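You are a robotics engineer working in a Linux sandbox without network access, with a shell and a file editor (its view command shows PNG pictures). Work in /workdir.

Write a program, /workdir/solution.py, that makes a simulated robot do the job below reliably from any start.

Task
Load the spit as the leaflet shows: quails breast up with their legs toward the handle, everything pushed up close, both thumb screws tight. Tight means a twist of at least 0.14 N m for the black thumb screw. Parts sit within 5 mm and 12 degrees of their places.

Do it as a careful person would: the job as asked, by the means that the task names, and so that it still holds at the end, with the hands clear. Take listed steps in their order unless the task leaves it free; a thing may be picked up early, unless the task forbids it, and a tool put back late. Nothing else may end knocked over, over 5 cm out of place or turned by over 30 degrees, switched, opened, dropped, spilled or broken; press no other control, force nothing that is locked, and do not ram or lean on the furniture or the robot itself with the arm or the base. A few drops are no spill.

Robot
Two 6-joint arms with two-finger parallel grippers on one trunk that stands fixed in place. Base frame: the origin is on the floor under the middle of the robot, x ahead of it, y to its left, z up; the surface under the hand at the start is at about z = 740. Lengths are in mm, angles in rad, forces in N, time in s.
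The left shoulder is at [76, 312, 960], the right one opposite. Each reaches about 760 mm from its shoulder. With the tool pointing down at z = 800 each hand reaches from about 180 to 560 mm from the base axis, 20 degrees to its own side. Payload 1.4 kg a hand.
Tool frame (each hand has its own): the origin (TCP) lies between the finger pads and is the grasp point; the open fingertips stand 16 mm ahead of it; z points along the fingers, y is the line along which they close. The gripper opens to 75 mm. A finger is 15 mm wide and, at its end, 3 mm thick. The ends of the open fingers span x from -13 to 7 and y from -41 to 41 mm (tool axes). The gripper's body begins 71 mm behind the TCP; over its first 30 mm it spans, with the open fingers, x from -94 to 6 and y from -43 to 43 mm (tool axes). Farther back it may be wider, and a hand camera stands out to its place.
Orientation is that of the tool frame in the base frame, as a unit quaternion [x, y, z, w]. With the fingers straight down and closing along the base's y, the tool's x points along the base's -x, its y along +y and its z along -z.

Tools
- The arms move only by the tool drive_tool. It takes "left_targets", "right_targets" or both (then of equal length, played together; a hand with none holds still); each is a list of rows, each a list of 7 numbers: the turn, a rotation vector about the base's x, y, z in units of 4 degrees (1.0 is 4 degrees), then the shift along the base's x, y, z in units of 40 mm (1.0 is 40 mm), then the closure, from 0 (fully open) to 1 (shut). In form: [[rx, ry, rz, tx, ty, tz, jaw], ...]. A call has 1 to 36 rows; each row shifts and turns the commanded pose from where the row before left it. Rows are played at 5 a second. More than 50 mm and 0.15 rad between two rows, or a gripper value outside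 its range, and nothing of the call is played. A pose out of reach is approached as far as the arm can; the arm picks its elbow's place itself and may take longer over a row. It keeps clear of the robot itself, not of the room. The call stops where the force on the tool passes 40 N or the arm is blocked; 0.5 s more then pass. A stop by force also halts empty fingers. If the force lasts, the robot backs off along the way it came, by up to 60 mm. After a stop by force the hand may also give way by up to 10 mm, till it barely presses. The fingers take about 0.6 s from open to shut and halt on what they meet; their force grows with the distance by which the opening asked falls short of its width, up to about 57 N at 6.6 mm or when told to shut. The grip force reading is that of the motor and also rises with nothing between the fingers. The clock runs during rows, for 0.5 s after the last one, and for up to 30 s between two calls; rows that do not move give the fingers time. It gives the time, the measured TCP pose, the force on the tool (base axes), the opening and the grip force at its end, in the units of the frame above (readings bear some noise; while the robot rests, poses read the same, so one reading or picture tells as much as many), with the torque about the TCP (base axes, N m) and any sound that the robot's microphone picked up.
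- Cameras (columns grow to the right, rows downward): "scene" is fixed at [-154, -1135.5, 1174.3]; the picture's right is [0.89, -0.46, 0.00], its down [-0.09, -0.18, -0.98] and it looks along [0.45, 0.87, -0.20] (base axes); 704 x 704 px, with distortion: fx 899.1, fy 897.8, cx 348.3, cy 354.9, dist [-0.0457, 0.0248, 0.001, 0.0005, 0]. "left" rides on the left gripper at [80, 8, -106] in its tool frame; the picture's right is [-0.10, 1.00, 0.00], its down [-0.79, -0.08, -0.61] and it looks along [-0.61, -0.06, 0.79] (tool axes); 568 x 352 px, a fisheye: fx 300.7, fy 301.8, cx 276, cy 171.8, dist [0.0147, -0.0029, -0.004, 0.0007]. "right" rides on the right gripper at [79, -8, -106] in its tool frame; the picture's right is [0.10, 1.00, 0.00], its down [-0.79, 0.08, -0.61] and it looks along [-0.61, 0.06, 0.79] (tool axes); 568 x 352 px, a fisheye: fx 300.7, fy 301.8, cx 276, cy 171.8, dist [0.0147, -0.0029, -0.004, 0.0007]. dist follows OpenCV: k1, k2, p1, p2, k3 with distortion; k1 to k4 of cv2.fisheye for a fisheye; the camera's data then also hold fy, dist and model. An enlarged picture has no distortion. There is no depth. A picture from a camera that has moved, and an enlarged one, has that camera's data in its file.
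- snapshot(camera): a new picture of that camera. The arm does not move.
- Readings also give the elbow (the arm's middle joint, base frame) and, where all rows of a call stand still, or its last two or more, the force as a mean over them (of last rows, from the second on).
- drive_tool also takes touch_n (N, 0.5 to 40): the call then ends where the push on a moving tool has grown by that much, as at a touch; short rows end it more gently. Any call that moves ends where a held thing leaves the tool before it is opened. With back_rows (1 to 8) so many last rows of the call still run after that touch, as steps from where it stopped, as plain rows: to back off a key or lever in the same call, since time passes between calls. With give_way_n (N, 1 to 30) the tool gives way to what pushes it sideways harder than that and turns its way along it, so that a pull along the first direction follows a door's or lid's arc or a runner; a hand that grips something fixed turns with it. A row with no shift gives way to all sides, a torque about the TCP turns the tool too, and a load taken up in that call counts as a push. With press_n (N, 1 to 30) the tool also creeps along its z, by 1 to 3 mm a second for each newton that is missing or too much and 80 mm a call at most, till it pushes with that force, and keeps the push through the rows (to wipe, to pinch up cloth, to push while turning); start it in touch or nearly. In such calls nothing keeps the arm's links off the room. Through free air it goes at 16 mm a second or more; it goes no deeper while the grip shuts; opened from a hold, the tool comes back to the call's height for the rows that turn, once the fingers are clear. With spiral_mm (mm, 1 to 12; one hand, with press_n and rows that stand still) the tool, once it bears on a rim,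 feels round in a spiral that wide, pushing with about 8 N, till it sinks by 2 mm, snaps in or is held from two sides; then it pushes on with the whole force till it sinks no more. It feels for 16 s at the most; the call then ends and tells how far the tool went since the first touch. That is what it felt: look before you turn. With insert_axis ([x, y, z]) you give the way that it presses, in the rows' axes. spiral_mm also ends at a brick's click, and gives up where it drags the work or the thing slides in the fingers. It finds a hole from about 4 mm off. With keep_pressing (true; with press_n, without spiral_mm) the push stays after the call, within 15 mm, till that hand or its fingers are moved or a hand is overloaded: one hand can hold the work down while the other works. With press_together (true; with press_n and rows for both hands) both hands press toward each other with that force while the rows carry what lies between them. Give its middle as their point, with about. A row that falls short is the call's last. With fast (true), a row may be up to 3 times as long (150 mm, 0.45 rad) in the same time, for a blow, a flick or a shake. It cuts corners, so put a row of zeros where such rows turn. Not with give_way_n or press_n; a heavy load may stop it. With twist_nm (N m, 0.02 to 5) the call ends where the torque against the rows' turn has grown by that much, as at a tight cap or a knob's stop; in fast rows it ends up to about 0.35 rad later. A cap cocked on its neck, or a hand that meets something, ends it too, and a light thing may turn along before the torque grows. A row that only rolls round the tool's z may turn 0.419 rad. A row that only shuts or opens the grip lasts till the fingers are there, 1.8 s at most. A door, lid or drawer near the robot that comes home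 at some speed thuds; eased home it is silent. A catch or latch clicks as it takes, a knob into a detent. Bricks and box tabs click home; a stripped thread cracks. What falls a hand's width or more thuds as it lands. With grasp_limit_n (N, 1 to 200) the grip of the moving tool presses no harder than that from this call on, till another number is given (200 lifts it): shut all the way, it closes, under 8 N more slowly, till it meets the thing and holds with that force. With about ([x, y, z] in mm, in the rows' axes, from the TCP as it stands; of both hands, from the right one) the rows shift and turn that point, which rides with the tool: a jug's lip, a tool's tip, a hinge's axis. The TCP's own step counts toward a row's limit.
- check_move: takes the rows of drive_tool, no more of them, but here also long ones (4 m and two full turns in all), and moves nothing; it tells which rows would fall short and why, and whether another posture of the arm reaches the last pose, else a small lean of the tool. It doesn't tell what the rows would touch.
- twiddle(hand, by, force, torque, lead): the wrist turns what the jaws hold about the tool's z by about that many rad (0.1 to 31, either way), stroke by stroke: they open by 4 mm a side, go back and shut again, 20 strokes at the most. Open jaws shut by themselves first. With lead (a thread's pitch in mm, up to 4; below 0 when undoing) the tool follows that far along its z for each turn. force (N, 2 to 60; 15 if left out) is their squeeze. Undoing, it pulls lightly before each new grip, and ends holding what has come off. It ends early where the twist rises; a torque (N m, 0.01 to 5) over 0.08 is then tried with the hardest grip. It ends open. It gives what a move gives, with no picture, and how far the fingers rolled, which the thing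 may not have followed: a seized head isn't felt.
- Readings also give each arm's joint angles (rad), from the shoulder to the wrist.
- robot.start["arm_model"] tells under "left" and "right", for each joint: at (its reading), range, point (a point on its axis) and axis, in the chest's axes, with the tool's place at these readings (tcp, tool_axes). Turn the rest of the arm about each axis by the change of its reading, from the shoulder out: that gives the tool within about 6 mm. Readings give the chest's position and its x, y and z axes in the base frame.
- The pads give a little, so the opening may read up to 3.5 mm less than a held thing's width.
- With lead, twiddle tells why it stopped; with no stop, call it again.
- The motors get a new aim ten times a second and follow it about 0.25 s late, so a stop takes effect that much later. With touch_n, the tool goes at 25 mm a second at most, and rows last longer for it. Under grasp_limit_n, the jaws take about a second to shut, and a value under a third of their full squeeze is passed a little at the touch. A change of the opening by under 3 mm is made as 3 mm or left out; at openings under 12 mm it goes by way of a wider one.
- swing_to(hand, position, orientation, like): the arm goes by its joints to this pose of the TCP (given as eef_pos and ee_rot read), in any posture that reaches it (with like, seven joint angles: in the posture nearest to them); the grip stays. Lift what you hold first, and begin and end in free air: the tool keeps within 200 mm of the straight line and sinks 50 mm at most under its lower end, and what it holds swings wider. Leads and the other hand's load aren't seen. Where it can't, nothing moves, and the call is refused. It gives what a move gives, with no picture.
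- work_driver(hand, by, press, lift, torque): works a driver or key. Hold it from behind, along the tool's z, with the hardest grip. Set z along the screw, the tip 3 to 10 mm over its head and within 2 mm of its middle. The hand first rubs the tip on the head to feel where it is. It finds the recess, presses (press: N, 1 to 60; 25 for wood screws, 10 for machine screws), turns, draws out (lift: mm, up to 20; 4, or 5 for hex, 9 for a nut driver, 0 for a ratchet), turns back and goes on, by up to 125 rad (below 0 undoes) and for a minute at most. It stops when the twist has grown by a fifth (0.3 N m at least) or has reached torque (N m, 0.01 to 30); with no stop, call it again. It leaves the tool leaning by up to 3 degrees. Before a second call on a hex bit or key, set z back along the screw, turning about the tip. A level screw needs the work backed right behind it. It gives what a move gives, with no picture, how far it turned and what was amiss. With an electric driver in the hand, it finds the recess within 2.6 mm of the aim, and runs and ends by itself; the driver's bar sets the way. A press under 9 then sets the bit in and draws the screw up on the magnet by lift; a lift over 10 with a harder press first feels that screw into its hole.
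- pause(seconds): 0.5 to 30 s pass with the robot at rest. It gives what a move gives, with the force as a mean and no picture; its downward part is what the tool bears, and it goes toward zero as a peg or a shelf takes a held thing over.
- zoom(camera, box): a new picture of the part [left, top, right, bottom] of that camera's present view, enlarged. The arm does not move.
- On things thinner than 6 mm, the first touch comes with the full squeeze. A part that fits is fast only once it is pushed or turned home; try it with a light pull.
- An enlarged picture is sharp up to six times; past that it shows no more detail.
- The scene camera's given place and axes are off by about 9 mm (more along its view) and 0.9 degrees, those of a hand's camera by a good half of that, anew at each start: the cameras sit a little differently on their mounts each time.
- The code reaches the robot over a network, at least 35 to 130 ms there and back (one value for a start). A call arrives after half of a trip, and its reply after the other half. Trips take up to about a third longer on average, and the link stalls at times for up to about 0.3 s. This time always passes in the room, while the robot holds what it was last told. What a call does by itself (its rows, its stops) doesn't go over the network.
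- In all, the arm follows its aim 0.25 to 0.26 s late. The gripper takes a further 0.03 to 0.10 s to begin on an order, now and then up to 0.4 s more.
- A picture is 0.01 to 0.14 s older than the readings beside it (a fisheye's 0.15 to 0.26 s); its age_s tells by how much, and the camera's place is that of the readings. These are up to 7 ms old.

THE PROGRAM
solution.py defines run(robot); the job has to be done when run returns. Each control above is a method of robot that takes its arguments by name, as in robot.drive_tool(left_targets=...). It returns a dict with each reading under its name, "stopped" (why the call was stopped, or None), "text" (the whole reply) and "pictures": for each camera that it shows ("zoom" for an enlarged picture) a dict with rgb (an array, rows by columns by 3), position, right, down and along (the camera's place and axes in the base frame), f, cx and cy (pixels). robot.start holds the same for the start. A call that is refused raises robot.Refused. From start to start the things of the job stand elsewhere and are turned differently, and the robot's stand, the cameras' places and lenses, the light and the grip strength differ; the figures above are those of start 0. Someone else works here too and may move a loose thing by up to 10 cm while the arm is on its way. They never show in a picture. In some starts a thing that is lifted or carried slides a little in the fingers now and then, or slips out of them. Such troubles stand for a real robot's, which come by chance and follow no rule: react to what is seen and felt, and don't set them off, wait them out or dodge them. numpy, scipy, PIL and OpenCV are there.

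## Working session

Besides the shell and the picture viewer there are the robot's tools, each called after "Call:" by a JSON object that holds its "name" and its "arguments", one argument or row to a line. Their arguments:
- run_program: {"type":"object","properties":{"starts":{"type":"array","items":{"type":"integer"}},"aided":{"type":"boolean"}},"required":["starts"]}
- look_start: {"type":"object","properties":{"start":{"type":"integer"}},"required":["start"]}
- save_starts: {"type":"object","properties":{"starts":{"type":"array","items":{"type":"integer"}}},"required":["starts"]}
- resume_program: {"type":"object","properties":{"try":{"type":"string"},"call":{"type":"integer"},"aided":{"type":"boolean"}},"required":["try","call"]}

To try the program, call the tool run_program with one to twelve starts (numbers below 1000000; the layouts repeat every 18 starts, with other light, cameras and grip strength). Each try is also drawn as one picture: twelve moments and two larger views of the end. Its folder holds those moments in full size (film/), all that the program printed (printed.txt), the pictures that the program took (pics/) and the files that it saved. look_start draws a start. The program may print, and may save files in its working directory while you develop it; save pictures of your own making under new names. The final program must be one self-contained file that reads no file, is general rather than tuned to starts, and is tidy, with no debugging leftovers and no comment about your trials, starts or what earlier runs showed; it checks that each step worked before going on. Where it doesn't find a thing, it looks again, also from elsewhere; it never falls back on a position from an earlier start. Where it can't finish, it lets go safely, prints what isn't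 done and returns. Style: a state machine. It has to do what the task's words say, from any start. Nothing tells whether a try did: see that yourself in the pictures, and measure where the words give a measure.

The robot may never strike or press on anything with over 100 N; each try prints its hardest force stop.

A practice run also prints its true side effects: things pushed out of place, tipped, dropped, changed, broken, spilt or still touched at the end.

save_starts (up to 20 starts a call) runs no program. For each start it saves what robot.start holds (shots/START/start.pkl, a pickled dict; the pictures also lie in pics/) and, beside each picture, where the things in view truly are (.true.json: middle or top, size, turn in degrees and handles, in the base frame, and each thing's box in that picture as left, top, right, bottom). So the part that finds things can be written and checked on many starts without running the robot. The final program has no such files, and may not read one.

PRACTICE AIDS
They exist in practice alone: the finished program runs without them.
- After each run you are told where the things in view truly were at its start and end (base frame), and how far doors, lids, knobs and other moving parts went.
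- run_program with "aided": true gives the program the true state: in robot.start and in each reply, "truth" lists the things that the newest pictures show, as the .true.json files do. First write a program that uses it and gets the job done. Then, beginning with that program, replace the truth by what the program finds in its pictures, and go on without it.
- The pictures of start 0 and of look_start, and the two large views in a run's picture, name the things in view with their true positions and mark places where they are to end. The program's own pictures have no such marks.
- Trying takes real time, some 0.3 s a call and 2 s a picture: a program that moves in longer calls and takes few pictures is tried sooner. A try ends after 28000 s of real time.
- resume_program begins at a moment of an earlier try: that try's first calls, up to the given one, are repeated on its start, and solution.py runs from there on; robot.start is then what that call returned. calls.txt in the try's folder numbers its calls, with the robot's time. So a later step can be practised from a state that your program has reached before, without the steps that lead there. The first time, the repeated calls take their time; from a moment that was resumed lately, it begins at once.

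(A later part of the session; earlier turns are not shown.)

```bash
cd /workdir && ls && cp -r src old/src_050 && cat build.sh && cat mock.py | head -120 && nproc
```

```text
L
LG
S
TQ
__pycache__
build.sh
dev.py
e.py
ed1.py
ed10.py
ed11.py
ed12.py
ed13.py
ed14.py
ed15.py
ed2.py
ed3.py
ed4.py
ed5.py
ed6.py
ed7.py
ed8.py
ed9.py
exp10.py
exp5.py
exp6.py
exp7.py
exp8.py
exp9.py
exp_common.py
layouts.py
lg.py
lib.py
lint.py
m1.txt
m2.py
m2.txt
mj.py
mock.py
mont.py
mp.py
o1.txt
o2.txt
old
pics
q1.py
q2.py
q3.py
q4.py
q5.py
q6.py
q7.py
qb.py
qe.py
qm.py
qm2.py
qm3.py
qo.py
qt.py
qt2.py
qt3.py
qt4.py
qt5.py
qt6.py
qv.py
rodcases.pkl
runs
screw_dev.py
shots
show_truth.py
skills_dev.py
solution.py
src
start0
state
surveys
t1.py
t10.py
t11.py
t12.py
t13.py
t14.py
t15.py
t16.py
t17.py
t18.py
t19.py
t2.py
t20.py
t21.py
t22.py
t23.py
t24.py
t25.py
t26.py
t27.py
t3.py
t30.py
t31.py
t32.py
t33.py
t34.py
t35.py
t36.py
t37.py
t38.py
t39.py
t4.py
t40.py
t41.py
t42.py
t43.py
t44.py
t45.py
t46.py
t47.py
t48.py
t49.py
t5.py
t50.py
t51.py
t52.py
t53.py
t54.py
t55.py
t56.py
t5m.py
t6.py
t7.py
t8.py
t9.py
tv.py
v
#!/bin/bash
# lib.py = library + development helpers; solution.py = that + an experiment file
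cd /workdir; cat src/[a-z]_*.py exp_common.py > lib.py; cat lib.py $1 > solution.py; python3 -m py_compile solution.py
from layouts import *
import lib,traceback
G=lib.__dict__
G['FRICTION']*=0; G['SAG']*=0; G['BACKLASH']*=0; G['GIVE']*=0
start=pickle.load(open('shots/0/start.pkl','rb'))
class R:
    Refused=type('Refused',(Exception,),{})
    def __init__(s): s.start=start; s.calls=0; s.rows=0; s.pics=0
JOB=[None]; VERB=os.environ.get('V')
def out(*a):
    if VERB: print(*a,flush=True)
def callers(): return [f.name for f in traceback.extract_stack()]
def drive(rows_of,**o):
    for arm,rows in rows_of.items():
        arm.robot.calls+=(len(rows)+35)//36; arm.robot.rows+=len(rows)
        was=arm.motors; arm.motors=arm.aim-arm.strain; arm.stopped=None
        arm.width=max(arm.opening,arm.held.hw if arm.held else 0)
        if arm.opening==0 and not arm.held:
            f=sys._getframe()
            while f:
                if f.f_code.co_name in('take','turn_knob') and 'use' not in callers():
                    arm.width=f.f_locals['option'].width-1
                    if 'thing' in f.f_locals: f.f_locals['thing'].hw=arm.width
                f=f.f_back
        if 'twist_nm' in o:
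            arm.turns=getattr(arm,'turns',0)+sum(abs(r[2]) for r in rows)*deg(4)
            if arm.turns>37: arm.stopped='torque grew'; arm.motors=was
G['drive']=drive
def aims(s,path,load=None): return list(path)
Arm.aims_along=aims; Arm.learn_lag=lambda s,b:0; Arm.rest=lambda s:0
def zoom(s,p=None,size=0):
    s.robot.pics+=1; v=View(s.wide_picture,s.tool@s.mount); return v
Arm.zoom=Arm.snapshot=zoom
G['locate']=lambda name,guesses,*a:(guesses[0],.9)
Loader.rod_error=lambda *a:np.zeros(3)
G['socket_fits']=lambda *a:[[1,0]]; G['is_black']=lambda *a:True
slide=Arm.slide
def slide2(arm,start,d,dist,limit,*a,**k):
    who=sys._getframe(1); j=JOB[0]
    if who.f_code.co_name in('push_home','spike','carry','stab'):
        s=who.f_locals['s'] if who.f_code.co_name=='push_home' else j.station(start@inverse(arm.grasp)); dist=min(dist,s-j.step.seat)
    if who.f_code.co_name=='put_down': dist=7
    if who.f_code.co_name=='drag': dist=6
    if who.f_code.co_name=='insert': dist=3+LEAD_IN
    return slide(arm,start,d,dist,limit,*a,**k)
Arm.slide=slide2
fb=Screwer.find_boss
def fb2(j,fork,arm,views,screws,spread):
    return apply(fork.T,BOSS_TOP*EZ)
Screwer.find_boss=fb2
sp=Loader.spike
def sp2(j,arm,step,o):
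    print('   spike',arm.name,'look %.2f'%-unit((arm.grasp@arm.mount)[:3,3])[0],'z',arm.grasp[:3,2]*57.3); return sp(j,arm,step,o)
Loader.spike=sp2
ms=Screwer.measure_screw
def ms2(j,s,f):
    r=ms(j,s,f)
    for a in j.arms: a.turns=0
    return r
Screwer.measure_screw=ms2
route=World.route; STAT=[]
def route2(w,arm,goal,*a):
    t0=time.time(); p=route(w,arm,goal,*a); dt=time.time()-t0
    ends=min(w.arm_gap(arm,arm.q),w.arm_gap(arm,goal)); g=min(w.arm_gap(arm,q) for q in p[::2]+[goal]); STAT.append((dt,len(p)))
    if g<min(ends,6)-2.5 or dt>4 or len(p)>80: print('   route gap %.1f ends %.1f rows %d %.1fs'%(g,ends,len(p),dt),callers()[-6:-2])
    return p
World.route=route2
tr=Job.transfer
def tr2(j,t,m):
    a=t.place[:2].copy(); t0=time.time(); tr(j,t,m); print('   transfer',t.name,a,'->',t.place[:2],sys._getframe(1).f_code.co_name,'%.0fs'%(time.time()-t0),flush=True)
Job.transfer=tr2
dr=Hands.drag
def dr2(j,*a): print('   DRAG'); dr(j,*a)
Hands.drag=dr2
lf=Hands.lift
def lf2(j,arm,t,o):
    c=grip_cost(j.world,arm,t.T,o,(t,))
    if c>2.8: print('   lift cost %.1f'%c,t.name,arm.name,sys._getframe(1).f_code.co_name)
    lf(j,arm,t,o)
Hands.lift=lf2
bs=Screwer.best_swing
def bs2(j,*a):
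    r=bs(j,*a); print('   swing',r[0].name,'tilt %.2f'%(2*r[1].cost),'%.2f'%(r[2]-r[3])); return r
Screwer.best_swing=bs2
def mock(s):
    j0=layout(s); rb=R(); job=JOB[0]=Job(rb); job.world,job.rod,job.length=j0.world,j0.rod,448.
    for a in job.arms: a.in_step=True; a.motors=a.aim=SURVEY_JOINTS[-1].copy(); a.command=forward(a.aim,a.side)
    state='clear'; T0=time.time(); seq=[]; STAT.clear()
    print('== layout',s,job.rod.place,flush=True)
    while state and state not in('recover','give_up'):
        out(state,job.step.name if job.step else 'screw'); seq.append(state)
        try: state=job.enter(state)
        except Exception: traceback.print_exc(limit=-4); break
    print('   end',state,len(job.loaded),len(job.screws),'changes',seq.count('change_hands'),'calls',rb.calls,'rows',rb.rows,'pics',rb.pics,'cpu %.0f'%(time.time()-T0),'routes %d %.0fs'%(len(STAT),sum(x[0] for x in STAT)),flush=True)
    return job
if __name__=='__main__':
    for s in map(int,sys.argv[1:]): mock(s)
2
```

```bash
cd /workdir && cat src/i_hands.py && cat exp9.py && cat exp_common.py | head -150
```

```text
# ---------------------------------------------------------------------------
# Handling parts
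# ---------------------------------------------------------------------------
class Hands:
    """Taking, checking and putting down parts. upset: the kinds of part that may lie any way up."""

    def __init__(self, robot):
        self.arms = left, right = Arm(robot, "left", 1), Arm(robot, "right", -1)
        left.partner, right.partner = right, left
        self.world = World()
        self.upset = {"screw"}

    def use(self, arm, opening=None):
        """Gets the other arm out of the way and sets the fingers, at a place where they have room for it."""
        if norm(arm.partner.q - PARKED) > 0.2:
            self.world.travel(arm.partner, PARKED)
        if opening is not None and abs(opening - arm.opening) > 1:
            if any(self.world.arm_gap(arm, arm.q, 2.0, width) < 2 for width in np.linspace(arm.width, opening, 4)[1:]):
                self.world.travel(arm, READY)
            arm.set_fingers(opening, grasp_limit_n=20)

    def nearest_arm(self, point):
        return self.arms[0 if point[1] > 0 else 1]

    def go(self, arm, tool):
        q = arm.reach(tool, 0.04)
        if q is None:
            raise Trouble("the %s arm does not reach where it has to go" % arm.name)
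        self.world.travel(arm, q)

    def close_views(self, point, size, count, target=(), arm=None, wishes=None):
        """Enlarged views of a point from several sides."""
        arm, views = arm or self.nearest_arm(point), []
        self.use(arm, FULL_OPENING)
        for wish in wishes or [None] * count:
            lines = [unit(point - view.eye) for view in views]
            self.world.travel(arm, self.world.viewpoint(arm, point, target, lines, wish=wish))
            views.append(arm.zoom(point, size))
        return views

    def views_of(self, thing, count):
        views = self.close_views(thing.place, view_size(thing), count, [thing])
        return self.world.screen(views, thing.place, view_size(thing) / 2, [thing])

    def observe(self, thing, count=2):
        """Measures a part that lies on the table."""
        name, views, toppled = thing.name, self.views_of(thing, count), is_toppled(thing)
        T, found = locate_lying(name, swung(thing.T, EZ, (0, -0.12, 0.12, -0.25, 0.25)), grid([12, 12, 6]), views, toppled)
        if found < kind_of(name).sure + 0.1:
            found, T = max((found, T), fit_at_spot(name, np.r_[thing.place[:2], TABLE], views, True),
                           key=lambda result: result[0])
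        if name == "quail" or (name == "handle" and wrong_way_round(T, views)):
            other = locate_lying(name, swung(T @ HALF_TURN, EZ, (0, -0.12, 0.12)), grid([16, 16, 4]), views, toppled)
            T, found = other if name == "handle" or other[1] > found + 0.06 else (T, found)
        if found < kind_of(name).sure:
            raise Missing("the %s is not where it was" % name)
        error = T[2, 3] - settled(name, T)[2, 3]
        sight = np.mean([unit(T[:3, 3] - view.eye) for view in views], 0)  # A false height comes of a false distance.
        thing.put(shifted(T, 0.6 * error * sight / max(-sight[2], 0.5) * (abs(error) < 8 and name not in ("quail", "screw"))))
        if name == "handle":
            self.check_socket(thing, views)

    def check_socket(self, handle, views):
        """A handle's eight sides do not tell how its square socket lies; a look into its end does."""
        fits = socket_fits(handle.T, views)
        if np.max(fits, initial=0) < 0.45:
            with contextlib.suppress(Trouble):
                wish = unit(handle.T[:3, 0] - 0.7 * EZ)
                fits += socket_fits(handle.T, self.close_views(apply(handle.T, -50 * EX), 70, 1, [handle], wishes=[wish]))
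        if sum(other - same for same, other in fits) > 0.12:
            handle.put(handle.T @ rolled(np.pi / 4))

    def last_look(self, arm, thing):
        """The pose of a part as seen by the hand that is about to touch it, if that hand can see it."""
        view, = self.world.screen([arm.zoom(thing.place, view_size(thing))], thing.place, 50, [thing])
        whole, _ = thing.shape.outline(apply(inverse(thing.T), view.eye))
        if len(edges_in_view(thing.shape, thing.T, view)[0]) < 0.2 * len(whole):
            return thing.T
        sight = unit(thing.place - view.eye)
        level = unit(np.cross(sight, EZ))
        other = np.cross(level, sight) * [2.2, 2.2, 1]  # The part's height is known better than its place.
        shifts = grid([7, 7, 0], 1.0) @ [level, other / (other @ np.cross(level, sight)), sight]
        T, found = locate(thing.name, swung(thing.T, EZ, (0, -0.08, 0.08)), shifts, [view], (0.03, 0.03, 0.05, 1.5, 1.5, 1.2))
        if found < 0.85 * kind_of(thing.name).sure:
            self.world.bad_poses.append(backed(arm.tool, -APPROACH))
            raise Missing("the %s is not where it was" % thing.name)
        return T

    def take(self, arm, thing, option, look=True):
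        """Shuts the fingers on a part, after a last look at it from close by."""
        self.use(arm, min(option.width + option.spare, FULL_OPENING))
        self.go(arm, backed(thing.T @ option.T, APPROACH))
        T = self.last_look(arm, thing) if look else thing.T
        goal = T @ option.T
        arm.glide(backed(goal, 12))
        arm.settle(backed(goal, 12), 1.8, 2, [goal[:3, 2]])
        arm.glide(goal, 5)
        if arm.settle(goal, 1.2, 3) > 3 and arm.settle(goal, 2.0, 3) > 4:
            raise self.world.failure(goal, "the fingers do not get round the %s" % thing.name)
        grasp, slack = inverse(T) @ arm.tool, 10.5 if thing.name == "quail" else 2.5
        arm.set_fingers(0, grasp_limit_n=kind_of(thing.name).squeeze)
        if not -slack - option.give < arm.width - option.width < slack:
            raise self.world.failure(goal, "the fingers did not get hold of the %s" % thing.name)
        arm.held, arm.grasp, arm.held_width, arm.taken_at = thing, grasp, arm.width, None

    def lift(self, arm, thing, option):
        """Takes a part and raises it, or draws it out where there is no room above."""
        self.take(arm, thing, option)
        back = -APPROACH * arm.tool[:3, 2]

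        def room(shift):
            pieces = [piece for share in (0.5, 1) for piece in hand_at(shifted(arm.tool, share * shift), arm.width)]
            return self.world.gap(pieces + [Thing("", thing.shape, shifted(arm.held_pose, shift))], (thing,), 4.0)

        arm.taken_at = arm.tool, max((24 * EZ, 14 * EZ + back / 2, back), key=room)
        arm.withdraw(arm.taken_at[1])

    def drag(self, arm, thing, tool, shift):
        """Draws a part along the table under the tips of the shut fingers."""
        tips, push = apply(tool, 16 * EZ), np.r_[0, 0, 0, -3 * EZ]
        self.use(arm, 0)
        self.go(arm, shifted(tool, 6 * EZ))
        above = shifted(tool, apply(self.last_look(arm, thing) @ inverse(thing.T), tips) - tips + 6 * EZ)
        if arm.settle(above, 1.5, 4) > 5:
            raise self.world.failure(tool, "the fingers do not get over the %s" % thing.name)
        if arm.slide(above, -EZ, 14.5, 2.0, 5) > 13:
            raise self.world.failure(tool, "the fingers do not touch the %s" % thing.name)
        start = arm.tool
        arm.follow([arm.q], load=push)
        arm.glide(shifted(start, shift), 8, load=push)
        thing.put(dragged(thing, difference(arm.tool, start)[3:] * [1, 1, 0]))
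        arm.follow([arm.q], load=np.zeros(6))
        arm.withdraw(10 * EZ)

    def view_of_hold(self, arm, centre=(0, 0, 0)):
        """An enlarged view of the held part, round a point in its frame."""
        thing, place = arm.held, apply(arm.held_pose, centre)
        return self.world.screen([arm.zoom(place, view_size(thing) + 25)], place, 50, [thing, *self.world.named("rod")])[0]

    def check_hold(self, arm, centre=(0, 0, 0)):
        """Measures how the held part sits in the fingers; returns the view."""
        view, name = self.view_of_hold(arm, centre), arm.held.name
        tool, soft, sure = arm.tool, name == "quail", kind_of(name).sure
        tips, spread = apply(tool, (0, 0, 8)), (0.05, 0.06, 0.08, 3, 3, 3) if soft else (0.05, 0.05, 0.05, 1.5, 1.5, 1.5)

        def slipped(slides, pitches, yaws, shifts):
            guesses = [shifted(T, slide * tool[:3, 2]) for pitched in swung(arm.held_pose, tool[:3, 1], pitches, tips)
                       for T in swung(pitched, tool[:3, 2], yaws, tips) for slide in slides]
            return locate(name, guesses, shifts @ tool[:3, :3].T, [view], spread)

        if soft:
            little = (0, 5), (0,), (0, -0.1, 0.1, -0.2, 0.2), grid([5, 6, 0], 1.0)
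            much = (2, 10, 18), (0, -0.15, 0.15, -0.3, 0.3), (0, -0.15, 0.15), grid([12, 5, 0], 1.5)
        else:
            little, much = ((0,), (0,), (0,), grid([2, 0, 2], 1.0)), ((0,), np.arange(-4, 5) * 0.1, (0,), grid([9, 3, 6], 1.5))
        T, found = slipped(*little)
        if found < sure + 0.11:
            wider = slipped(*much)
            T, found = wider if wider[1] > found + 0.07 else (T, found)
        if found < (1.1 if soft else 0.6) * sure:
            raise Trouble("the %s does not sit in the fingers as it should" % name)
        nearer = 0.03 * soft * (view.eye - T[:3, 3])  # From close by a quail looks a little smaller than its model.
        arm.grasp = inverse(shifted(T, nearer)) @ tool
        return view

    def let_go(self, arm, spare):
        """Opens the fingers, at first only so far that the part settles between them, and draws the hand back."""
        thing, width = arm.held, arm.width
        arm.relax()
        thing.put(arm.held_pose)
        arm.held = None
        if spare > 10:
            arm.set_fingers(width + 4.5)
        arm.set_fingers(min(width + spare, FULL_OPENING))
        arm.withdraw(-35 * arm.tool[:3, 2])

    def put_down(self, arm, tool, way_out=22 * EZ, doubt=0.0):
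        """Brings the hand to about a pose, against way_out, until its load touches the table; then lets go."""
        thing, out = arm.held, unit(way_out)
        tool = shifted(tool, max(TABLE - 3 - apply(tool @ inverse(arm.grasp), thing.shape.corners)[:, 2].min(), 0) * EZ)
        self.go(arm, shifted(tool, way_out))
        start = shifted(tool, (7 + doubt) * out)
        arm.glide(start)
        arm.settle(start, 2.0, 1)
        arm.slide(start, -out, 9 + doubt, 1.0, 5)
        self.let_go(arm, 10)
        thing.put(settled(thing.name, thing.T))

STOP_AT=None; MAX_TROUBLES=12; SHORT=[]; LIMIT=7000
def shorten():
    global LEAFLET_STEPS
    log('SHORT'); del LEAFLET_STEPS[2:7]
    LEAFLET_STEPS[2]=LEAFLET_STEPS[2]._replace(entry=0)
    def push(self):
        if len(self.loaded)==2: return 'inspect'
        self.push_home(self.part,self.step,self.flip,min(5*self.count("push the part home",6),25)); return 'inspect'
    def inspect(self,old=Job.inspect):
        if len(self.loaded)<2: return old(self)
        self.measure_on_rod(self.loaded[2:]+[self.part]); self.loaded.append(self.part); return 'fetch'
    Job.push,Job.inspect=push,inspect
def run(robot):
    spy(); robot,saved=restore(robot)
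    job,state=saved or (Job(robot),'survey')
    if not saved: job.short=any(norm(np.subtract(robot.start['left_eef_pos'],p))<.3 for p in SHORT)
    if job.short: shorten()
    troubles=0; T0=time.time()
    try:
      while state and state!=STOP_AT:
        t0=time.time(); log('STATE',state,job.step.name if job.step else 'screw')
        state=job.enter(state); troubles+=state=='recover'
        if state not in('find_parts','finish',None): checkpoint(robot,'%s (%.0fs)'%(state,time.time()-t0),(job,state))
        if troubles>MAX_TROUBLES or time.time()-T0>LIMIT: print('cut off'); break
    except Exception: print(traceback.format_exc()[-500:]); log(traceback.format_exc())
    finally: log('SPENT %.0f'%(time.time()-T0),time.process_time(),dict(SPENT)); print('loaded',len(job.loaded),'screws',len(job.screws))

import pickle,time,os,sys,glob,traceback
np.set_printoptions(precision=1,suppress=True,linewidth=220,formatter={'float_kind':lambda x:'%.1f'%x})
def flat(p,yaw): return pose(turn([0,0,yaw]),p)
def show(T): return '%s x%s z%s'%(T[:3,3],np.round(T[:3,0]*57.3,1),np.round(T[:3,2]*57.3,1))
def dif(A,B):
    d=difference(A,B); return 'r%s d%s'%(d[:3]*57.3,d[3:])
def overlay(v,items=()):
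    im=v.rgb[...,::-1].copy()
    for shape,T in items:
        for a in edges_in_view(shape,T,v)[1]: cv2.circle(im,tuple(int(x) for x in a*8),8,(0,0,255),-1,cv2.LINE_AA,3)
    return im
def pic(name,v,items=()): cv2.imwrite(name+'.png',overlay(v,items))
def montage(ims,n=3,size=400,name='m.png'):
    m=[cv2.resize(cv2.imread(i) if isinstance(i,str) else i if isinstance(i,np.ndarray) else i.rgb[...,::-1],(size,size)) for i in ims]; m+=[m[0]*0]*(-len(m)%n)
    cv2.imwrite(name,np.vstack([np.hstack(m[i:i+n]) for i in range(0,len(m),n)]))
SPENT=collections.defaultdict(lambda:np.zeros(3)); LOG=[]; ROBOT=[None]
def log(*a):
    r=ROBOT[0]
    with open('log.txt','a') as f: print('%4d'%(r.calls if r else 0),*a,file=f)
class Proxy:
    def __init__(s,r,calls=0): s.r=r; s.calls=calls; s.start=r.start; s.Refused=r.Refused; s.last=s.read=r.start; s.truth=r.start.get('truth',[]); ROBOT[0]=s
    def __getattr__(s,n):
        f=getattr(s.r,n)
        def g(**k):
            s.calls+=1; t0=time.time(); before=s.last.get('time',0); s.last=f(**k); SPENT[n]+=np.array([1,time.time()-t0,s.last.get('time',before)-before])
            if 'left_width' in s.last: s.read=s.last
            if s.last.get('truth'): s.truth=s.last['truth']
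            odd={a:b for a,b in s.last.items() if (a=='stopped' and b) or 'reach' in a or 'sound' in a or 'hear' in a}
            if odd: log('!!',n,str(odd)[:250])
            return s.last
        return g
def save(path,obj):
    class P(pickle.Pickler):
        def persistent_id(s,o):
            if isinstance(o,Proxy): return 'robot'
            if isinstance(o,type) and globals().get(o.__name__) is o: return o.__name__
            if isinstance(o,Shape):
                for k,v in globals().items():
                    if v is o: return k
    with open(path,'wb') as f: P(f,2).dump(obj)
def load_state(path,robot=None):
    class U(pickle.Unpickler):
        def persistent_load(s,p): return robot if p=='robot' else globals()[p]
    return U(open(path,'rb')).load()
def key_of(r): return '%.1f_%d'%(r['time'],round(sum(r['left_joint angles'])*1e3+sum(r['right_joint angles'])*1e3))
def checkpoint(robot,name,state):
    r=robot.last if 'left_joint angles' in robot.last else robot.pause(seconds=.5)
    save('/workdir/state/%s.pkl'%key_of(r),(robot.calls,state)); log('CHECK',name,'call',robot.calls,'t',r['time'])
def restore(robot):
    p=Proxy(robot)
    if robot.start['time']<1: return p,None
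    path='/workdir/state/%s.pkl'%key_of(robot.start)
    if not os.path.exists(path):
        path=min(glob.glob('/workdir/state/*.pkl'),key=lambda f:abs(float(os.path.basename(f).split('_')[0])-robot.start['time'])+.1*abs(int(f[:-4].split('_')[1])-int(key_of(robot.start).split('_')[1]))); print('nearest',path,key_of(robot.start))
    p.calls,state=load_state(path,p); return p,state
TRUE_NAME={'bearing':'bearing','end fork':'end fork','double fork':'double','quail':'raw quail','handle':'handle','screw':'black'}
EEF={0:(248.3,483.6),1:(290.1,418.7),2:(265.7,457.6),3:(290.6,410.6),4:(247.5,479.0),5:(289.2,425.9),6:(303.5,134.8),7:(273.7,456.1),8:(298.5,155.8),9:(308.0,303.0),10:(272.8,440.9),11:(282.5,424.5),12:(270.3,446.4),13:(259.7,461.7),14:(293.0,410.8),15:(295.4,159.8),16:(275.2,447.1),17:(279.7,427.4)}
def which_start(robot): return next((k for k,p in EEF.items() if norm(np.subtract(robot.start['left_eef_pos'][:2],p))<.3),-1)
def true_of(name,P):
    c=[t for t in ROBOT[0].truth if TRUE_NAME.get(name,name) in t['name']]
    return min(c,key=lambda t:norm(np.array(t['centre'])-P)) if c else None
def true_near(name,P):
    c=[t for t in ROBOT[0].truth if TRUE_NAME.get(name,name) in t['name']] if ROBOT[0] else []
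    if not c: return ''
    t=min(c,key=lambda t:norm(np.array(t['centre'])-P)); return 'TRUE %s y%d t%d'%([int(x) for x in t['centre']],t['yaw'],t['tilt'])
def spy():
    G=globals()
    def wrap(owner,name,after):
        f=owner[name] if isinstance(owner,dict) else getattr(owner,name)
        def g(*a,**k):
            t0=time.time(); r=f(*a,**k); after(r,time.time()-t0,*a,**k); return r
        owner.__setitem__(name,g) if isinstance(owner,dict) else setattr(owner,name,g)
    def located(r,dt,name,guesses,shifts,views,spread):
        T,f=r; who=sys._getframe(2).f_code.co_name
        if who in('locate_lying','slipped'): who=sys._getframe(3).f_code.co_name
        if who not in('fit_at_spot','take_stock') or (len(guesses)<9 and f>.35 and len(views)<4): log(' ',who,name,'%.2f'%f,T[:3,3],'y%.1f'%np.degrees(np.arctan2(T[1,0],T[0,0])),dif(inverse(guesses[len(guesses)//2*(who=='fit_at_spot')])@T,np.eye(4)),true_near(name,T[:3,3]))
        if len(views)>3: return
        thin=[copy.copy(v) for v in views]
        for v in thin: v.rgb=None; v.blind=np.packbits(v.blind)
        if hasattr(views[0],'call') and (who!='fit_at_spot' or len(guesses)<9): save('f%04d_%s_%s.pkl'%(ROBOT[0].calls,who,name[:2]),dict(name=name,guesses=guesses,shifts=shifts.astype(np.float32),views=thin,spread=spread,T=T,f=f,truth=true_near(name,T[:3,3])))
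        if who=='fit_at_spot' and (len(guesses)>9 or f<.4): return
        cv2.imwrite('f%04d_%s.jpg'%(ROBOT[0].calls,who),np.hstack([cv2.resize(overlay(v,[(kind_of(name).shape,T)]),(400,400)) for v in views[:3]]))
    wrap(G,'locate',located)
    def searched(r,dt,shape,guesses,shifts,views,*a,**k):
        if shape in(COLLAR,ROD_END):
            log('  gauge fit %.2f'%r[1]); cv2.imwrite('f%04d_gauge.jpg'%ROBOT[0].calls,np.hstack([cv2.resize(overlay(v,[(shape,r[0])]),(400,400)) for v in views[:3]]))
    wrap(G,'search',searched)
    wrap(G,'wrong_way_round',lambda r,dt,*a:log('  wrong way',r))
    wrap(G,'socket_fits',lambda r,dt,*a:log('  socket',np.array(r).ravel()*100))
    wrap(G,'is_black',lambda r,dt,T,vs:log('  not black',T[:3,3],true_near('screw',T[:3,3])) if not r and len(vs)<4 else 0)
    wrap(Arm,'_view',lambda v,dt,*a:setattr(v,'call',ROBOT[0].calls))
    wrap(Arm,'slide',lambda r,dt,arm,start,d,dist,limit,*a,**k:log('  slide',arm.name,'%.1f/%.1f'%(r,dist),dif(arm.tool,shifted(start,r*d)),arm.width))
    wrap(Arm,'settle',lambda r,dt,arm,goal,tol=1,*a,**k:log('  settle miss %.1f'%r,dif(arm.tool,goal),sys._getframe(2).f_code.co_name) if r>1.5*tol else 0)
    wrap(Loader,'rod_error',lambda r,dt,*a:log('  rod_error',r))
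    wrap(Loader,'sight',lambda r,dt,j,arm:log('  sight',show(j.on_rod(arm.held_pose)),'roll %.0f'%(57.3*j.roll(arm.held_pose))))
    wrap(Loader,'best_reach',lambda r,dt,j,thing,o,s,goal,*a:log('  best_reach',r[0].name,show(r[1].T),'from %.0f to %.0f goal %.0f'%(s,r[2],goal),'%.1fs'%dt))
    wrap(G,'plan_transfer',lambda r,dt,*a:log('  transfer',r[0].arm.name,'c%.1f'%r[0].cost,show(r[0].grip.T),'to',show(r[1]),'%.1fs'%dt))
    wrap(Hands,'take',lambda r,dt,j,arm,thing,o,**k:log('  took',arm.name,thing.name,arm.width,show(o.T)))
    wrap(G,'best_mount',lambda r,dt,*a:log('  best_mount %.1f'%r[0],a[1].name,a[1].place) if sys._getframe(2).f_code.co_name in('fetch','clear') else 0)
    wrap(Finder,'identify',lambda r,dt,j,spot,names,vs:log('  identify',len(vs),spot[:2],len(names),'%.2f'%r[0],r[1].name,show(r[1].T),true_near(r[1].name,r[1].place)) if r[0]>.4 or len(vs)==3 else 0)
    wrap(Finder,'measure_rod',lambda r,dt,j:log('  rod',show(j.rod.T),j.length))
    wrap(Loader,'measure_on_rod',lambda r,dt,j,ts,*a:[log('  on rod',t.name,show(j.on_rod(t.T)),'roll %.0f'%(57.3*j.roll(t.T)),true_near(t.name,t.place)) for t in ts])
    wrap(Screwer,'measure_screw',lambda r,dt,j,t,f:log('  sunk %.1f'%r,show(t.T),show(f.T),true_near('screw',t.place)))
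    wrap(Screwer,'best_swing',lambda r,dt,*a:log('  swing',r[0].name,show(r[1].T),r[2:],'%.1fs'%dt))
    wrap(Screwer,'best_azimuth',lambda r,dt,*a:log('  azimuth',r) if sys._getframe(2).f_code.co_name=='hover' else 0)
    wrap(Screwer,'find_boss',lambda r,dt,j,f,arm,vs,*a:log('  boss',r,'tip',apply(arm.held_pose,SCREW_REACH*EX),'tool',arm.tool[:3,3]))
    wrap(Hands,'drag',lambda r,dt,j,arm,t,tool,sh:log('  dragged',t.name,arm.name,show(tool),sh,t.place))
    follow=Arm.follow
    def followed(arm,path,*a,**k):
        b=arm.tool; before=arm.motors; follow(arm,path,*a,**k)
        with open('lag.txt','a') as f: print(ROBOT[0].calls,arm.side,int(k.get('load') is not None or bool(a) or bool(arm.stopped)),int(arm.held is not None),len(path),*('%.4f'%x for x in np.r_[before,arm.motors,arm.aim,arm.way,path[-1],arm.q,arm.strain]),sys._getframe(1).f_code.co_name,sys._getframe(2).f_code.co_name,file=f)
        if 'twist_nm' in k: log('  stroke',dif(arm.tool,b),np.array(ROBOT[0].read[arm.name+'_torque'])*100,arm.width,arm.stopped)
    Arm.follow=followed
    let_go=Hands.let_go
    def letting(j,arm,spare):
        t=arm.held; up=t.name=='quail' and j.rod and j.on_spit(arm.held_pose)
        log('  let_go',t.name,show(j.on_rod(arm.held_pose)))
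        if up and ROBOT[0].truth: ROBOT[0].snapshot(camera=arm.name); log('    before',true_near(t.name,arm.held_pose[:3,3]),'rod',j.rod.place,j.slot(j.station(arm.held_pose))[:3,3])
        let_go(j,arm,spare)
        if up and ROBOT[0].truth: ROBOT[0].snapshot(camera=arm.name); log('    after',true_near(t.name,t.place))
    Hands.let_go=letting
    trouble=Trouble.__init__
    def troubled(e,*a):
        trouble(e,*a); log('TROUBLE',type(e).__name__,*a,[f.name for f in traceback.extract_stack()[-9:-1] if f.name not in('g','enter','run')])
    Trouble.__init__=troubled
View.__setstate__=lambda s,d:s.__dict__.update({k:v for k,v in d.items() if k not in('_slopes','maps')})
```

```bash
cd /workdir && ./build.sh exp9.py && (timeout 500 python3 mock.py 17 1 > o1.txt 2>&1 & timeout 500 python3 mock.py 13 4 > o2.txt 2>&1; wait); cat o1.txt o2.txt | cut -c1-200
```

```text
== layout 17 [590. 190. 820.]
   DRAG
   transfer end fork [606.2  -3.1] -> [516.2  -3.1] clear 3s
   DRAG
   transfer handle [ 633.9 -146. ] -> [ 624.9 -225.3] clear 9s
   DRAG
   transfer handle [ 624.9 -225.3] -> [ 614.1 -227.4] clear 3s
   transfer handle [ 614.1 -227.4] -> [400. -60.] clear 1s
   lift cost 3.5 double fork left transfer
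   transfer double fork [673.  79.] -> [505.  80.] clear 5s
   transfer bearing [509. 253.] -> [505. -60.] fetch 1s
   spike right look -0.01 z [-32.4  35.5 -31.2]
   spike right look 0.33 z [-16.9  18.8 -51.4]
   spike right look 0.58 z [  0.   11.4 -56.2]
   transfer end fork [575.  322.8] -> [505. -60.] fetch 2s
Trouble in state set_screw: the screw does not go into the boss
   end recover 9 0 changes 3 calls 648 rows 4396 pics 159 cpu 42 routes 142 4s
== layout 1 [490. 240. 820.]
   transfer bearing [350. 442.] -> [365. -25.] fetch 5s
   transfer end fork [314.2 338.6] -> [330. -25.] fetch 3s
   spike left look 0.56 z [ -0.   43.  -37.8]
   spike left look 0.56 z [  0.   43.  -37.8]
   transfer double fork [453. 172.] -> [365. -25.] fetch 6s
   spike right look 0.33 z [-16.9  -0.  -54.7]
   transfer end fork [426.3 351. ] -> [400. -25.] fetch 3s
Trouble in state set_screw: the screw does not go into the boss
   end recover 9 0 changes 3 calls 606 rows 3824 pics 145 cpu 68 routes 120 3s
== layout 13 [590. 340. 820.]
   DRAG
   transfer double fork [625. 145.] -> [565. 145.] clear 5s
   lift cost 2.9 double fork left transfer
   transfer double fork [565. 145.] -> [540.  10.] clear 4s
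   transfer bearing [421. 322.] -> [400. 150.] fetch 4s
   transfer end fork [552.6 464.5] -> [400. 150.] fetch 3s
   spike left look 0.56 z [ -0.   43.  -37.8]
   spike right look -0.01 z [-32.4  35.5 -31.2]
   transfer double fork [471. 243.] -> [540.  10.] fetch 3s
   spike right look 0.28 z [-16.9  35.3 -41.9]
   transfer end fork [434.4 510.8] -> [400. 150.] fetch 3s
   transfer handle [ 428.9 -375. ] -> [435. 185.] fetch 2s
Trouble in state set_screw: the screw does not go into the boss
   end recover 9 0 changes 5 calls 684 rows 4448 pics 158 cpu 60 routes 141 4s
== layout 4 [490. 390. 820.]
   lift cost 3.0 quail right transfer
   transfer quail [451. -35.] -> [330. -60.] clear 1s
   transfer bearing [522. 335.] -> [330.  45.] fetch 2s
   spike left look 0.57 z [ -0.   23.4 -52.3]
   spike left look 0.57 z [ -0.   23.4 -52.3]
   transfer double fork [541. 231.] -> [330. -25.] fetch 5s
   spike left look 0.57 z [ -0.   23.4 -52.3]
   transfer end fork [591.7 412.5] -> [330. -60.] fetch 2s
   transfer screw [419.7 191.9] -> [400. 150.] fetch 1s
Trouble in state set_screw: the screw does not go into the boss
   end recover 9 0 changes 5 calls 643 rows 4127 pics 150 cpu 68 routes 128 4s
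```

```bash
cd /workdir && cat src/m_job.py
```

```text
# ---------------------------------------------------------------------------
# The job as a state machine: each state is a method that returns the next state
# ---------------------------------------------------------------------------
class Job(Screwer):
    def __init__(self, robot):
        super().__init__(robot)
        self.views = self.part = self.arm = self.flip = self.seats = None
        self.robot, self.screws, self.counts, self.lean = robot, [], collections.Counter(), 0.0

    @property
    def step(self):
        return LEAFLET_STEPS[len(self.loaded)] if len(self.loaded) < len(LEAFLET_STEPS) else None

    @property
    def fork(self):
        """The end fork that gets the next screw."""
        return [thing for thing in self.loaded if thing.name == "end fork"][len(self.screws)]

    def loose(self, *names):
        return [thing for thing in self.world.named(*names) if thing not in self.loaded + self.screws]

    def finished_world(self):
        world = copy.copy(self.world)
        world.things = world.things + [Thing(step.name, kind_of(step.name).shape, self.slot(step.seat) @ step.flip)
                                       for step in LEAFLET_STEPS[len(self.loaded):]]
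        return world

    def mounts_for(self, name):
        """The grips for the next part of a kind."""
        if name == "screw":
            world = self.finished_world()
            forks = [thing for thing in world.named("end fork") if thing.low[2] > TABLE + 40]
            return self.screw_mounts(world, max(forks, key=lambda fork: fork.place[1] * (-1 if self.screws else 1)))
        return self.rod_mounts(next(step for step in LEAFLET_STEPS[len(self.loaded):] if step.name == name))

    def ways_to_move(self, thing, mounts):
        """Grips for carrying a part, the grips for it afterwards, and a way to drag it if carrying is awkward.

        A handle on a wrong side is rolled onto the next, if need be after it is carried into the open.
        A toppled part that is hard to right where it lies is first taken into the open as it is."""
        outward = -self.rod.T[:3, 1]
        if lies_on_wrong_side(thing, mounts):
            shift = 22 * unit(np.cross(EZ, thing.T[:3, 0]))
            roll = best_drag(self.world, self.arms, thing, sorted((shift, -shift), key=lambda way: -way @ outward), np.zeros(3))
            if roll and roll.cost < 1.2:
                return [], mounts, roll
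            mounts = [mount._replace(grip=mount.grip._replace(T=rolled(np.pi / 4) @ mount.grip.T)) for mount in mounts]
        takes = best_takes(self.world, self.arms, thing, next_rests(thing))
        if is_toppled(thing) and (not takes or takes[0].cost > 3.5):
            later = takes_in_the_open(self.arms, thing)
            if later and (not takes or takes[0].cost > min(take.cost for take in later) + 1.2):
                rest = settled(thing.name, thing.T)
                plain = best_takes(self.world, self.arms, thing, [pose(rest[:3, :3], (rest[2, 3] - TABLE) * EZ)])
                if plain and (not takes or plain[0].cost < takes[0].cost - 1):
                    takes, mounts = plain, [Mount(arm, take.grip, None) for take in later for arm in self.arms]
        if takes and (takes[0].cost < 4.5 + 1.5 * self.counts[thing, "dragged"] or thing.name in ("quail", "end fork")):
            return takes, mounts, None
        return takes, mounts, best_drag(self.world, self.arms, thing, outward_shifts(thing, outward, 30 * bool(takes)), outward)

    def transfer(self, thing, mounts):
        """Lays a part where, and how, it can be taken for the spit, or at least drags it nearer; then looks at it."""
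        takes, mounts, drag = self.ways_to_move(thing, mounts)
        if drag:
            before = thing.T
            self.counts[thing, "dragged"] += 1
            self.drag(drag.arm, thing, drag.tool, drag.shift)
            places = [thing.T, before, between(before, thing.T, 0.5)]
        elif takes:
            take, T = plan_transfer(self.world, self.finished_world(), takes, thing, mounts)
            self.lift(take.arm, thing, take.grip)
            self.put_down(take.arm, T @ take.arm.grasp)
            places = [thing.T]
        else:
            return self.make_room(thing)
        for T in places:
            thing.put(T)
            with contextlib.suppress(Missing):
                return self.observe(thing)
        raise Missing("the %s is not where it was put" % thing.name)

    def make_room(self, thing):
        """Moves a neighbour that keeps the hands from a part."""
        for other in sorted(self.loose(*PARTS), key=lambda other: norm(other.place - thing.place))[1:4]:
            self.world.things.remove(other)
            helps = any(self.ways_to_move(thing, None)[::2])
            self.world.things.append(other)
            if helps and any(self.ways_to_move(other, None)[::2]):
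                self.part = other
                self.observe(other)
                self.transfer(other, self.mounts_for(other.name))
                self.part = thing
                return
        raise Trouble("no hand gets at the %s" % thing.name)

    def gets_shut_in(self, thing):
        """Whether the loaded spit would put a part out of reach."""
        if thing.name == "bearing" or thing.gap(Thing("", ROD, shifted(self.rod.T, -60 * EZ)), 110.0) >= 110:
            return False
        later = self.finished_world()
        return best_mount(later, thing, thing.T, self.mounts_for(thing.name))[0] > 3 and \
            not any(take.cost < 2.7 for take in best_takes(later, self.arms, thing, next_rests(thing)))

    def on_spit(self, T):
        """Whether the part at work, at T, is on the rod or, for a screw, in its boss."""
        if self.part.name == "screw":
            return self.step is None and norm(apply(T, (SCREW_REACH - 4) * EX) - apply(self.fork.T, BOSS_TOP * EZ)) < 15
        return self.off_rod(T) < 14 and self.station(T) < self.length - 10 - 12 * (self.part.name != "handle")

    def free_hands(self):
        """Leaves what a hand holds on the rod, or puts it back on the table, and draws the hand back."""
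        for arm in self.arms:
            if not arm.in_step:
                arm.regain_aim()
            if arm.held and (not arm.taken_at or (self.step and self.on_spit(arm.held_pose))):
                self.let_go(arm, 12)
            elif arm.held:
                way_off = max(self.length + 70 - self.station(arm.held_pose), 1) * self.along
                arm.withdraw(way_off if self.off_rod(arm.held_pose) < 20 else 12 * EZ)
                self.world.bad_poses.append(arm.taken_at[0])
                self.put_down(arm, *arm.taken_at, doubt=10)
            elif self.world.arm_gap(arm, arm.q) < 10:
                arm.set_fingers(arm.opening or min(arm.width + 8, FULL_OPENING))
                arm.withdraw(-APPROACH * arm.tool[:3, 2])

    def set_level(self, quail):
        """Sets a loaded quail back on the middle of the rod."""
        self.arm = self.regrip(quail, LEAFLET_STEPS[self.loaded.index(quail)], UNTURNED)
        self.leave_on_rod(self.arm, False)

    def sits_askew(self, thing):
        """Whether a second look confirms that a part does not sit level."""
        if not self.sits_level(thing):
            self.measure_on_rod([thing], 8)
        return not self.sits_level(thing)

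    def count(self, what, limit):
        """Counts how often something is tried at the present step."""
        key = what, len(self.loaded), len(self.screws)
        self.counts[key] += 1
        if self.counts[key] > limit:
            raise Stuck("too many tries to " + what)
        return self.counts[key]

    def enter(self, state):
        """Runs one state and returns the next."""
        try:
            try:
                return getattr(self, state)()
            except (Trouble, self.robot.Refused) as trouble:
                print("Trouble in state %s: %s" % (state, trouble))
                self.count("recover", 12)
                return "recover"
        except Stuck as reason:
            print("Giving up:", reason)
            return "give_up"

    # -- states
    def survey(self):
        self.views = self.look_round()
        return "find_parts"

    def find_parts(self):
        self.take_stock(self.chart_table(self.views), trusting=True)
        self.views = None
        self.level()
        return "gauge"

    def gauge(self):
        self.measure_rod()
        return "search" if self.lacking() else "clear"

    def search(self):
        """Looks for the lacking parts all over the table and, for the part at work, on the spit."""
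        if self.step is None:
            screw = Thing("screw", SCREW, standing(apply(self.fork.T, (TIGHT_HEIGHT + 2) * EZ), 0.0))
            with contextlib.suppress(Missing):
                self.measure_screw(screw, self.fork)
                self.part = screw
                self.world.things.append(screw)
                return "turn_screw"
        self.look_again()
        if self.step and self.flip is not None and self.part.name == self.step.name and self.part.name in self.lacking():
            self.part = Thing(self.part.name, self.part.shape, self.slot(self.length - 25))
            self.seek_on_rod(self.part, self.step, self.flip)
            self.world.things.append(self.part)
            return "inspect"
        if self.lacking():
            self.upset.update(self.lacking())
            raise Missing("not found: " + ", ".join(self.lacking()))
        return "clear"

    def clear(self):
        """Moves a part that the loaded spit would put out of reach, the nearest first."""
        for thing in sorted(self.loose(*PARTS), key=lambda thing: thing.place[0]) if self.step else ():
            if self.counts[thing] < 8 and self.gets_shut_in(thing) and \
                    (self.counts[thing] < 3 or any(self.ways_to_move(thing, None)[::2])):
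                self.part = thing
                self.counts[thing] += 1
                self.observe(thing)
                self.transfer(thing, self.mounts_for(thing.name))
                return "clear"
        return "fetch"

    def fetch(self):
        """Takes the next part with a grip that will do for the spit."""
        if len(self.screws) == 2:
            return "finish"
        name = self.step.name if self.step else "screw"
        mounts = self.mounts_for(name)
        if not mounts:
            raise Trouble("no hand can bring the %s to the spit" % name)
        self.part = part = min(self.loose(name), key=lambda thing: min(best_mount(self.world, thing, thing.T, mounts)[0], 5))
        self.observe(part)
        for patience in (3.5, 4.0, 4.5, 6.0, np.inf, np.inf, np.inf):
            cost, mount = best_mount(self.world, part, part.T, mounts)
            if cost < patience:
                self.arm, self.flip, self.lean = mount.arm, mount.flip, 0.0
                self.lift(self.arm, part, mount.grip)
                self.check_hold(self.arm)
                moved = difference(inverse(self.arm.grasp), inverse(mount.grip.T))
                if self.step and (norm(moved[:3]) > 0.3 or norm(moved[3:]) > (10 if name == "quail" else 7)):
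                    raise Trouble("the %s sits askew in the fingers" % name)
                return "mount" if self.step else "set_screw"
            self.transfer(part, mounts)
        raise Trouble("the %s does not come to lie within reach" % name)

    def mount(self):
        self.thread(self.arm, self.step, self.flip)
        return "advance"

    def advance(self):
        """Takes the held part as far along the rod as this hand can."""
        step, arm = self.step, self.arm
        arrives = seated = self.carry(arm, step, self.flip)
        if arrives and step.entry:
            apart = 1.8 if self.count("get the tines into the quail", 8) % 2 else 3.4
            offsets = self.lean + apart * np.array([0, 1, -1])
            seated = self.spike(arm, step, offsets) if step.name == "quail" else self.stab(arm, step, self.flip, offsets)
            if not seated:
                self.draw_back(arm, step, self.flip)
        self.leave_on_rod(arm, seated)
        if step.name in ("quail", "handle") or arrives != seated:
            return "inspect"
        return "change_hands" if step.entry and not arrives else "push"

    def change_hands(self):
        self.count("take the part along the rod", 12)
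        self.arm = self.regrip(self.part, self.step, self.flip)
        return "advance"

    def back_off(self):
        """Draws back a part whose tines, or the tines before it, have gone wrong."""
        step, (s, aside) = self.step, self.on_rod(self.part.T)[:2, 3]
        self.count("draw the part back", 4)
        self.lean = -1.5 * np.sign(aside) * (step.name == "quail")
        self.arm = self.regrip(self.part, step, self.flip, self.seat(step) + step.entry + 12 - s)
        self.draw_back(self.arm, step, self.flip)
        self.leave_on_rod(self.arm, False)
        return "inspect"

    def push(self):
        self.push_home(self.part, self.step, self.flip, min(2 + 3 * self.count("push the part home", 10), 14))
        return "inspect"

    def inspect(self):
        """Looks where the part sits on the rod and decides what it still needs."""
        step, part, soft = self.step, self.part, self.step.name == "quail"
        before = self.loaded[-1:] if self.station(part.T) < step.seat + 60 and step.name != "handle" else []
        self.measure_on_rod(before + [part])
        if before and self.sits_askew(before[0]):
            self.count("level the quail", 4)
            self.set_level(before[0])
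            return "inspect"
        s, level = self.station(part.T), self.sits_level(part)
        gap = s - self.seat(step)
        tries = self.count("seat the part", 12) if gap < max(step.entry - 4, 8) else 0
        if level and gap < 2.2 + 0.35 * tries and (s < step.seat + 4.5 or soft or tries > 2):
            self.loaded.append(part)
            return "clear" if self.step else "review"
        if step.entry and tries and gap > (4 if soft else 10) and (not level or tries % 3 == 0):
            return "back_off"
        return "change_hands" if soft or (step.entry and gap > 12) else "push"

    def review(self):
        """Before the screws lock the forks: do all the quails still sit level?"""
        self.seats = {thing: max(self.station(thing.T), step.seat * self.length / ROD_LENGTH)
                      for thing, step in zip(self.loaded, LEAFLET_STEPS)}
        for quail in self.loaded[6:1:-2]:
            self.measure_on_rod([quail], 8)
            while self.sits_askew(quail):
                self.count("level the quail", 6)
                self.set_level(quail)
                self.measure_on_rod([quail], 8)
        return "fetch"

    def set_screw(self):
        if not any(self.insert(self.arm, self.fork, self.flip) for _ in range(3)):
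            raise Trouble("the screw does not go into the boss")
        self.let_go(self.arm, 14)
        return "turn_screw"

    def turn_screw(self):
        self.measure_screw(self.part, self.fork)
        if not self.turn_knob(self.part, self.fork):
            raise Trouble("the screw does not get tight")
        if self.measure_screw(self.part, self.fork) < LEAD_IN + THREAD_TRAVEL - 1.5:
            raise Trouble("the screw is not all the way in")
        return "close_up"

    def close_up(self):
        """If the turning has drawn the parts apart, pushes them up again; with the screw undone, if its fork has moved."""
        handle, tries = self.loaded[-1], self.count("close up the parts", 20)
        self.measure_on_rod([handle])
        if self.station(handle.T) < self.seats[handle] + 2.5 or tries > 4:
            self.screws.append(self.part)
            return "fetch"
        self.measure_on_rod([self.fork], 8)
        drawn = self.station(self.fork.T) - self.seats[self.fork]
        undo = drawn > 3 and tries < 4
        if undo:
            self.turn_knob(self.part, self.fork, undo=True)
            for thing in (self.part, self.fork):
                thing.put(shifted(thing.T, -drawn * self.along))
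        self.push_home(handle, LEAFLET_STEPS[-1], UNTURNED, 8)
        return "turn_screw" if undo else "close_up"

    def recover(self):
        """After a trouble: frees the hands and finds out what has become of the part at work."""
        if self.rod is None or self.views:
            return "survey"
        self.free_hands()
        part = self.part
        if self.length is None:
            return "gauge"
        if part not in self.loose(*PARTS):
            return "search" if self.lacking() else "review" if part in self.loaded[8:] else "clear"
        with contextlib.suppress(Missing):
            if not self.on_spit(part.T):
                if part.low[2] > TABLE + 15:
                    part.put(settled(part.name, part.T))
                self.observe(part, 3)
                return "clear"
            if self.step:
                self.seek_on_rod(part, self.step, self.flip)
                return "inspect"
            self.measure_screw(part, self.fork)
            return "turn_screw"
        self.world.things.remove(part)
        self.upset.add(part.name)
        self.look_near(part.place)
        return "search" if self.lacking() else "clear"

    def give_up(self):
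        for attempt in (self.free_hands, self.lower_and_open, self.finish):
            with contextlib.suppress(Trouble, self.robot.Refused):
                attempt()
        left = [step.name for step in LEAFLET_STEPS[len(self.loaded):]] + ["thumb screw"] * (2 - len(self.screws))
        print("Not done:", ", ".join(left) or "drawing the hands back")

    def lower_and_open(self):
        for arm in self.arms:
            if arm.held:
                arm.slide(arm.tool, -EZ, arm.tool[2, 3] - TABLE, 2.0)
                self.let_go(arm, 12)

    def finish(self):
        for arm in self.arms:
            self.world.travel(arm, PARKED)


def run(robot):
    job, state = Job(robot), "survey"
    while state:
        state = job.enter(state)
```

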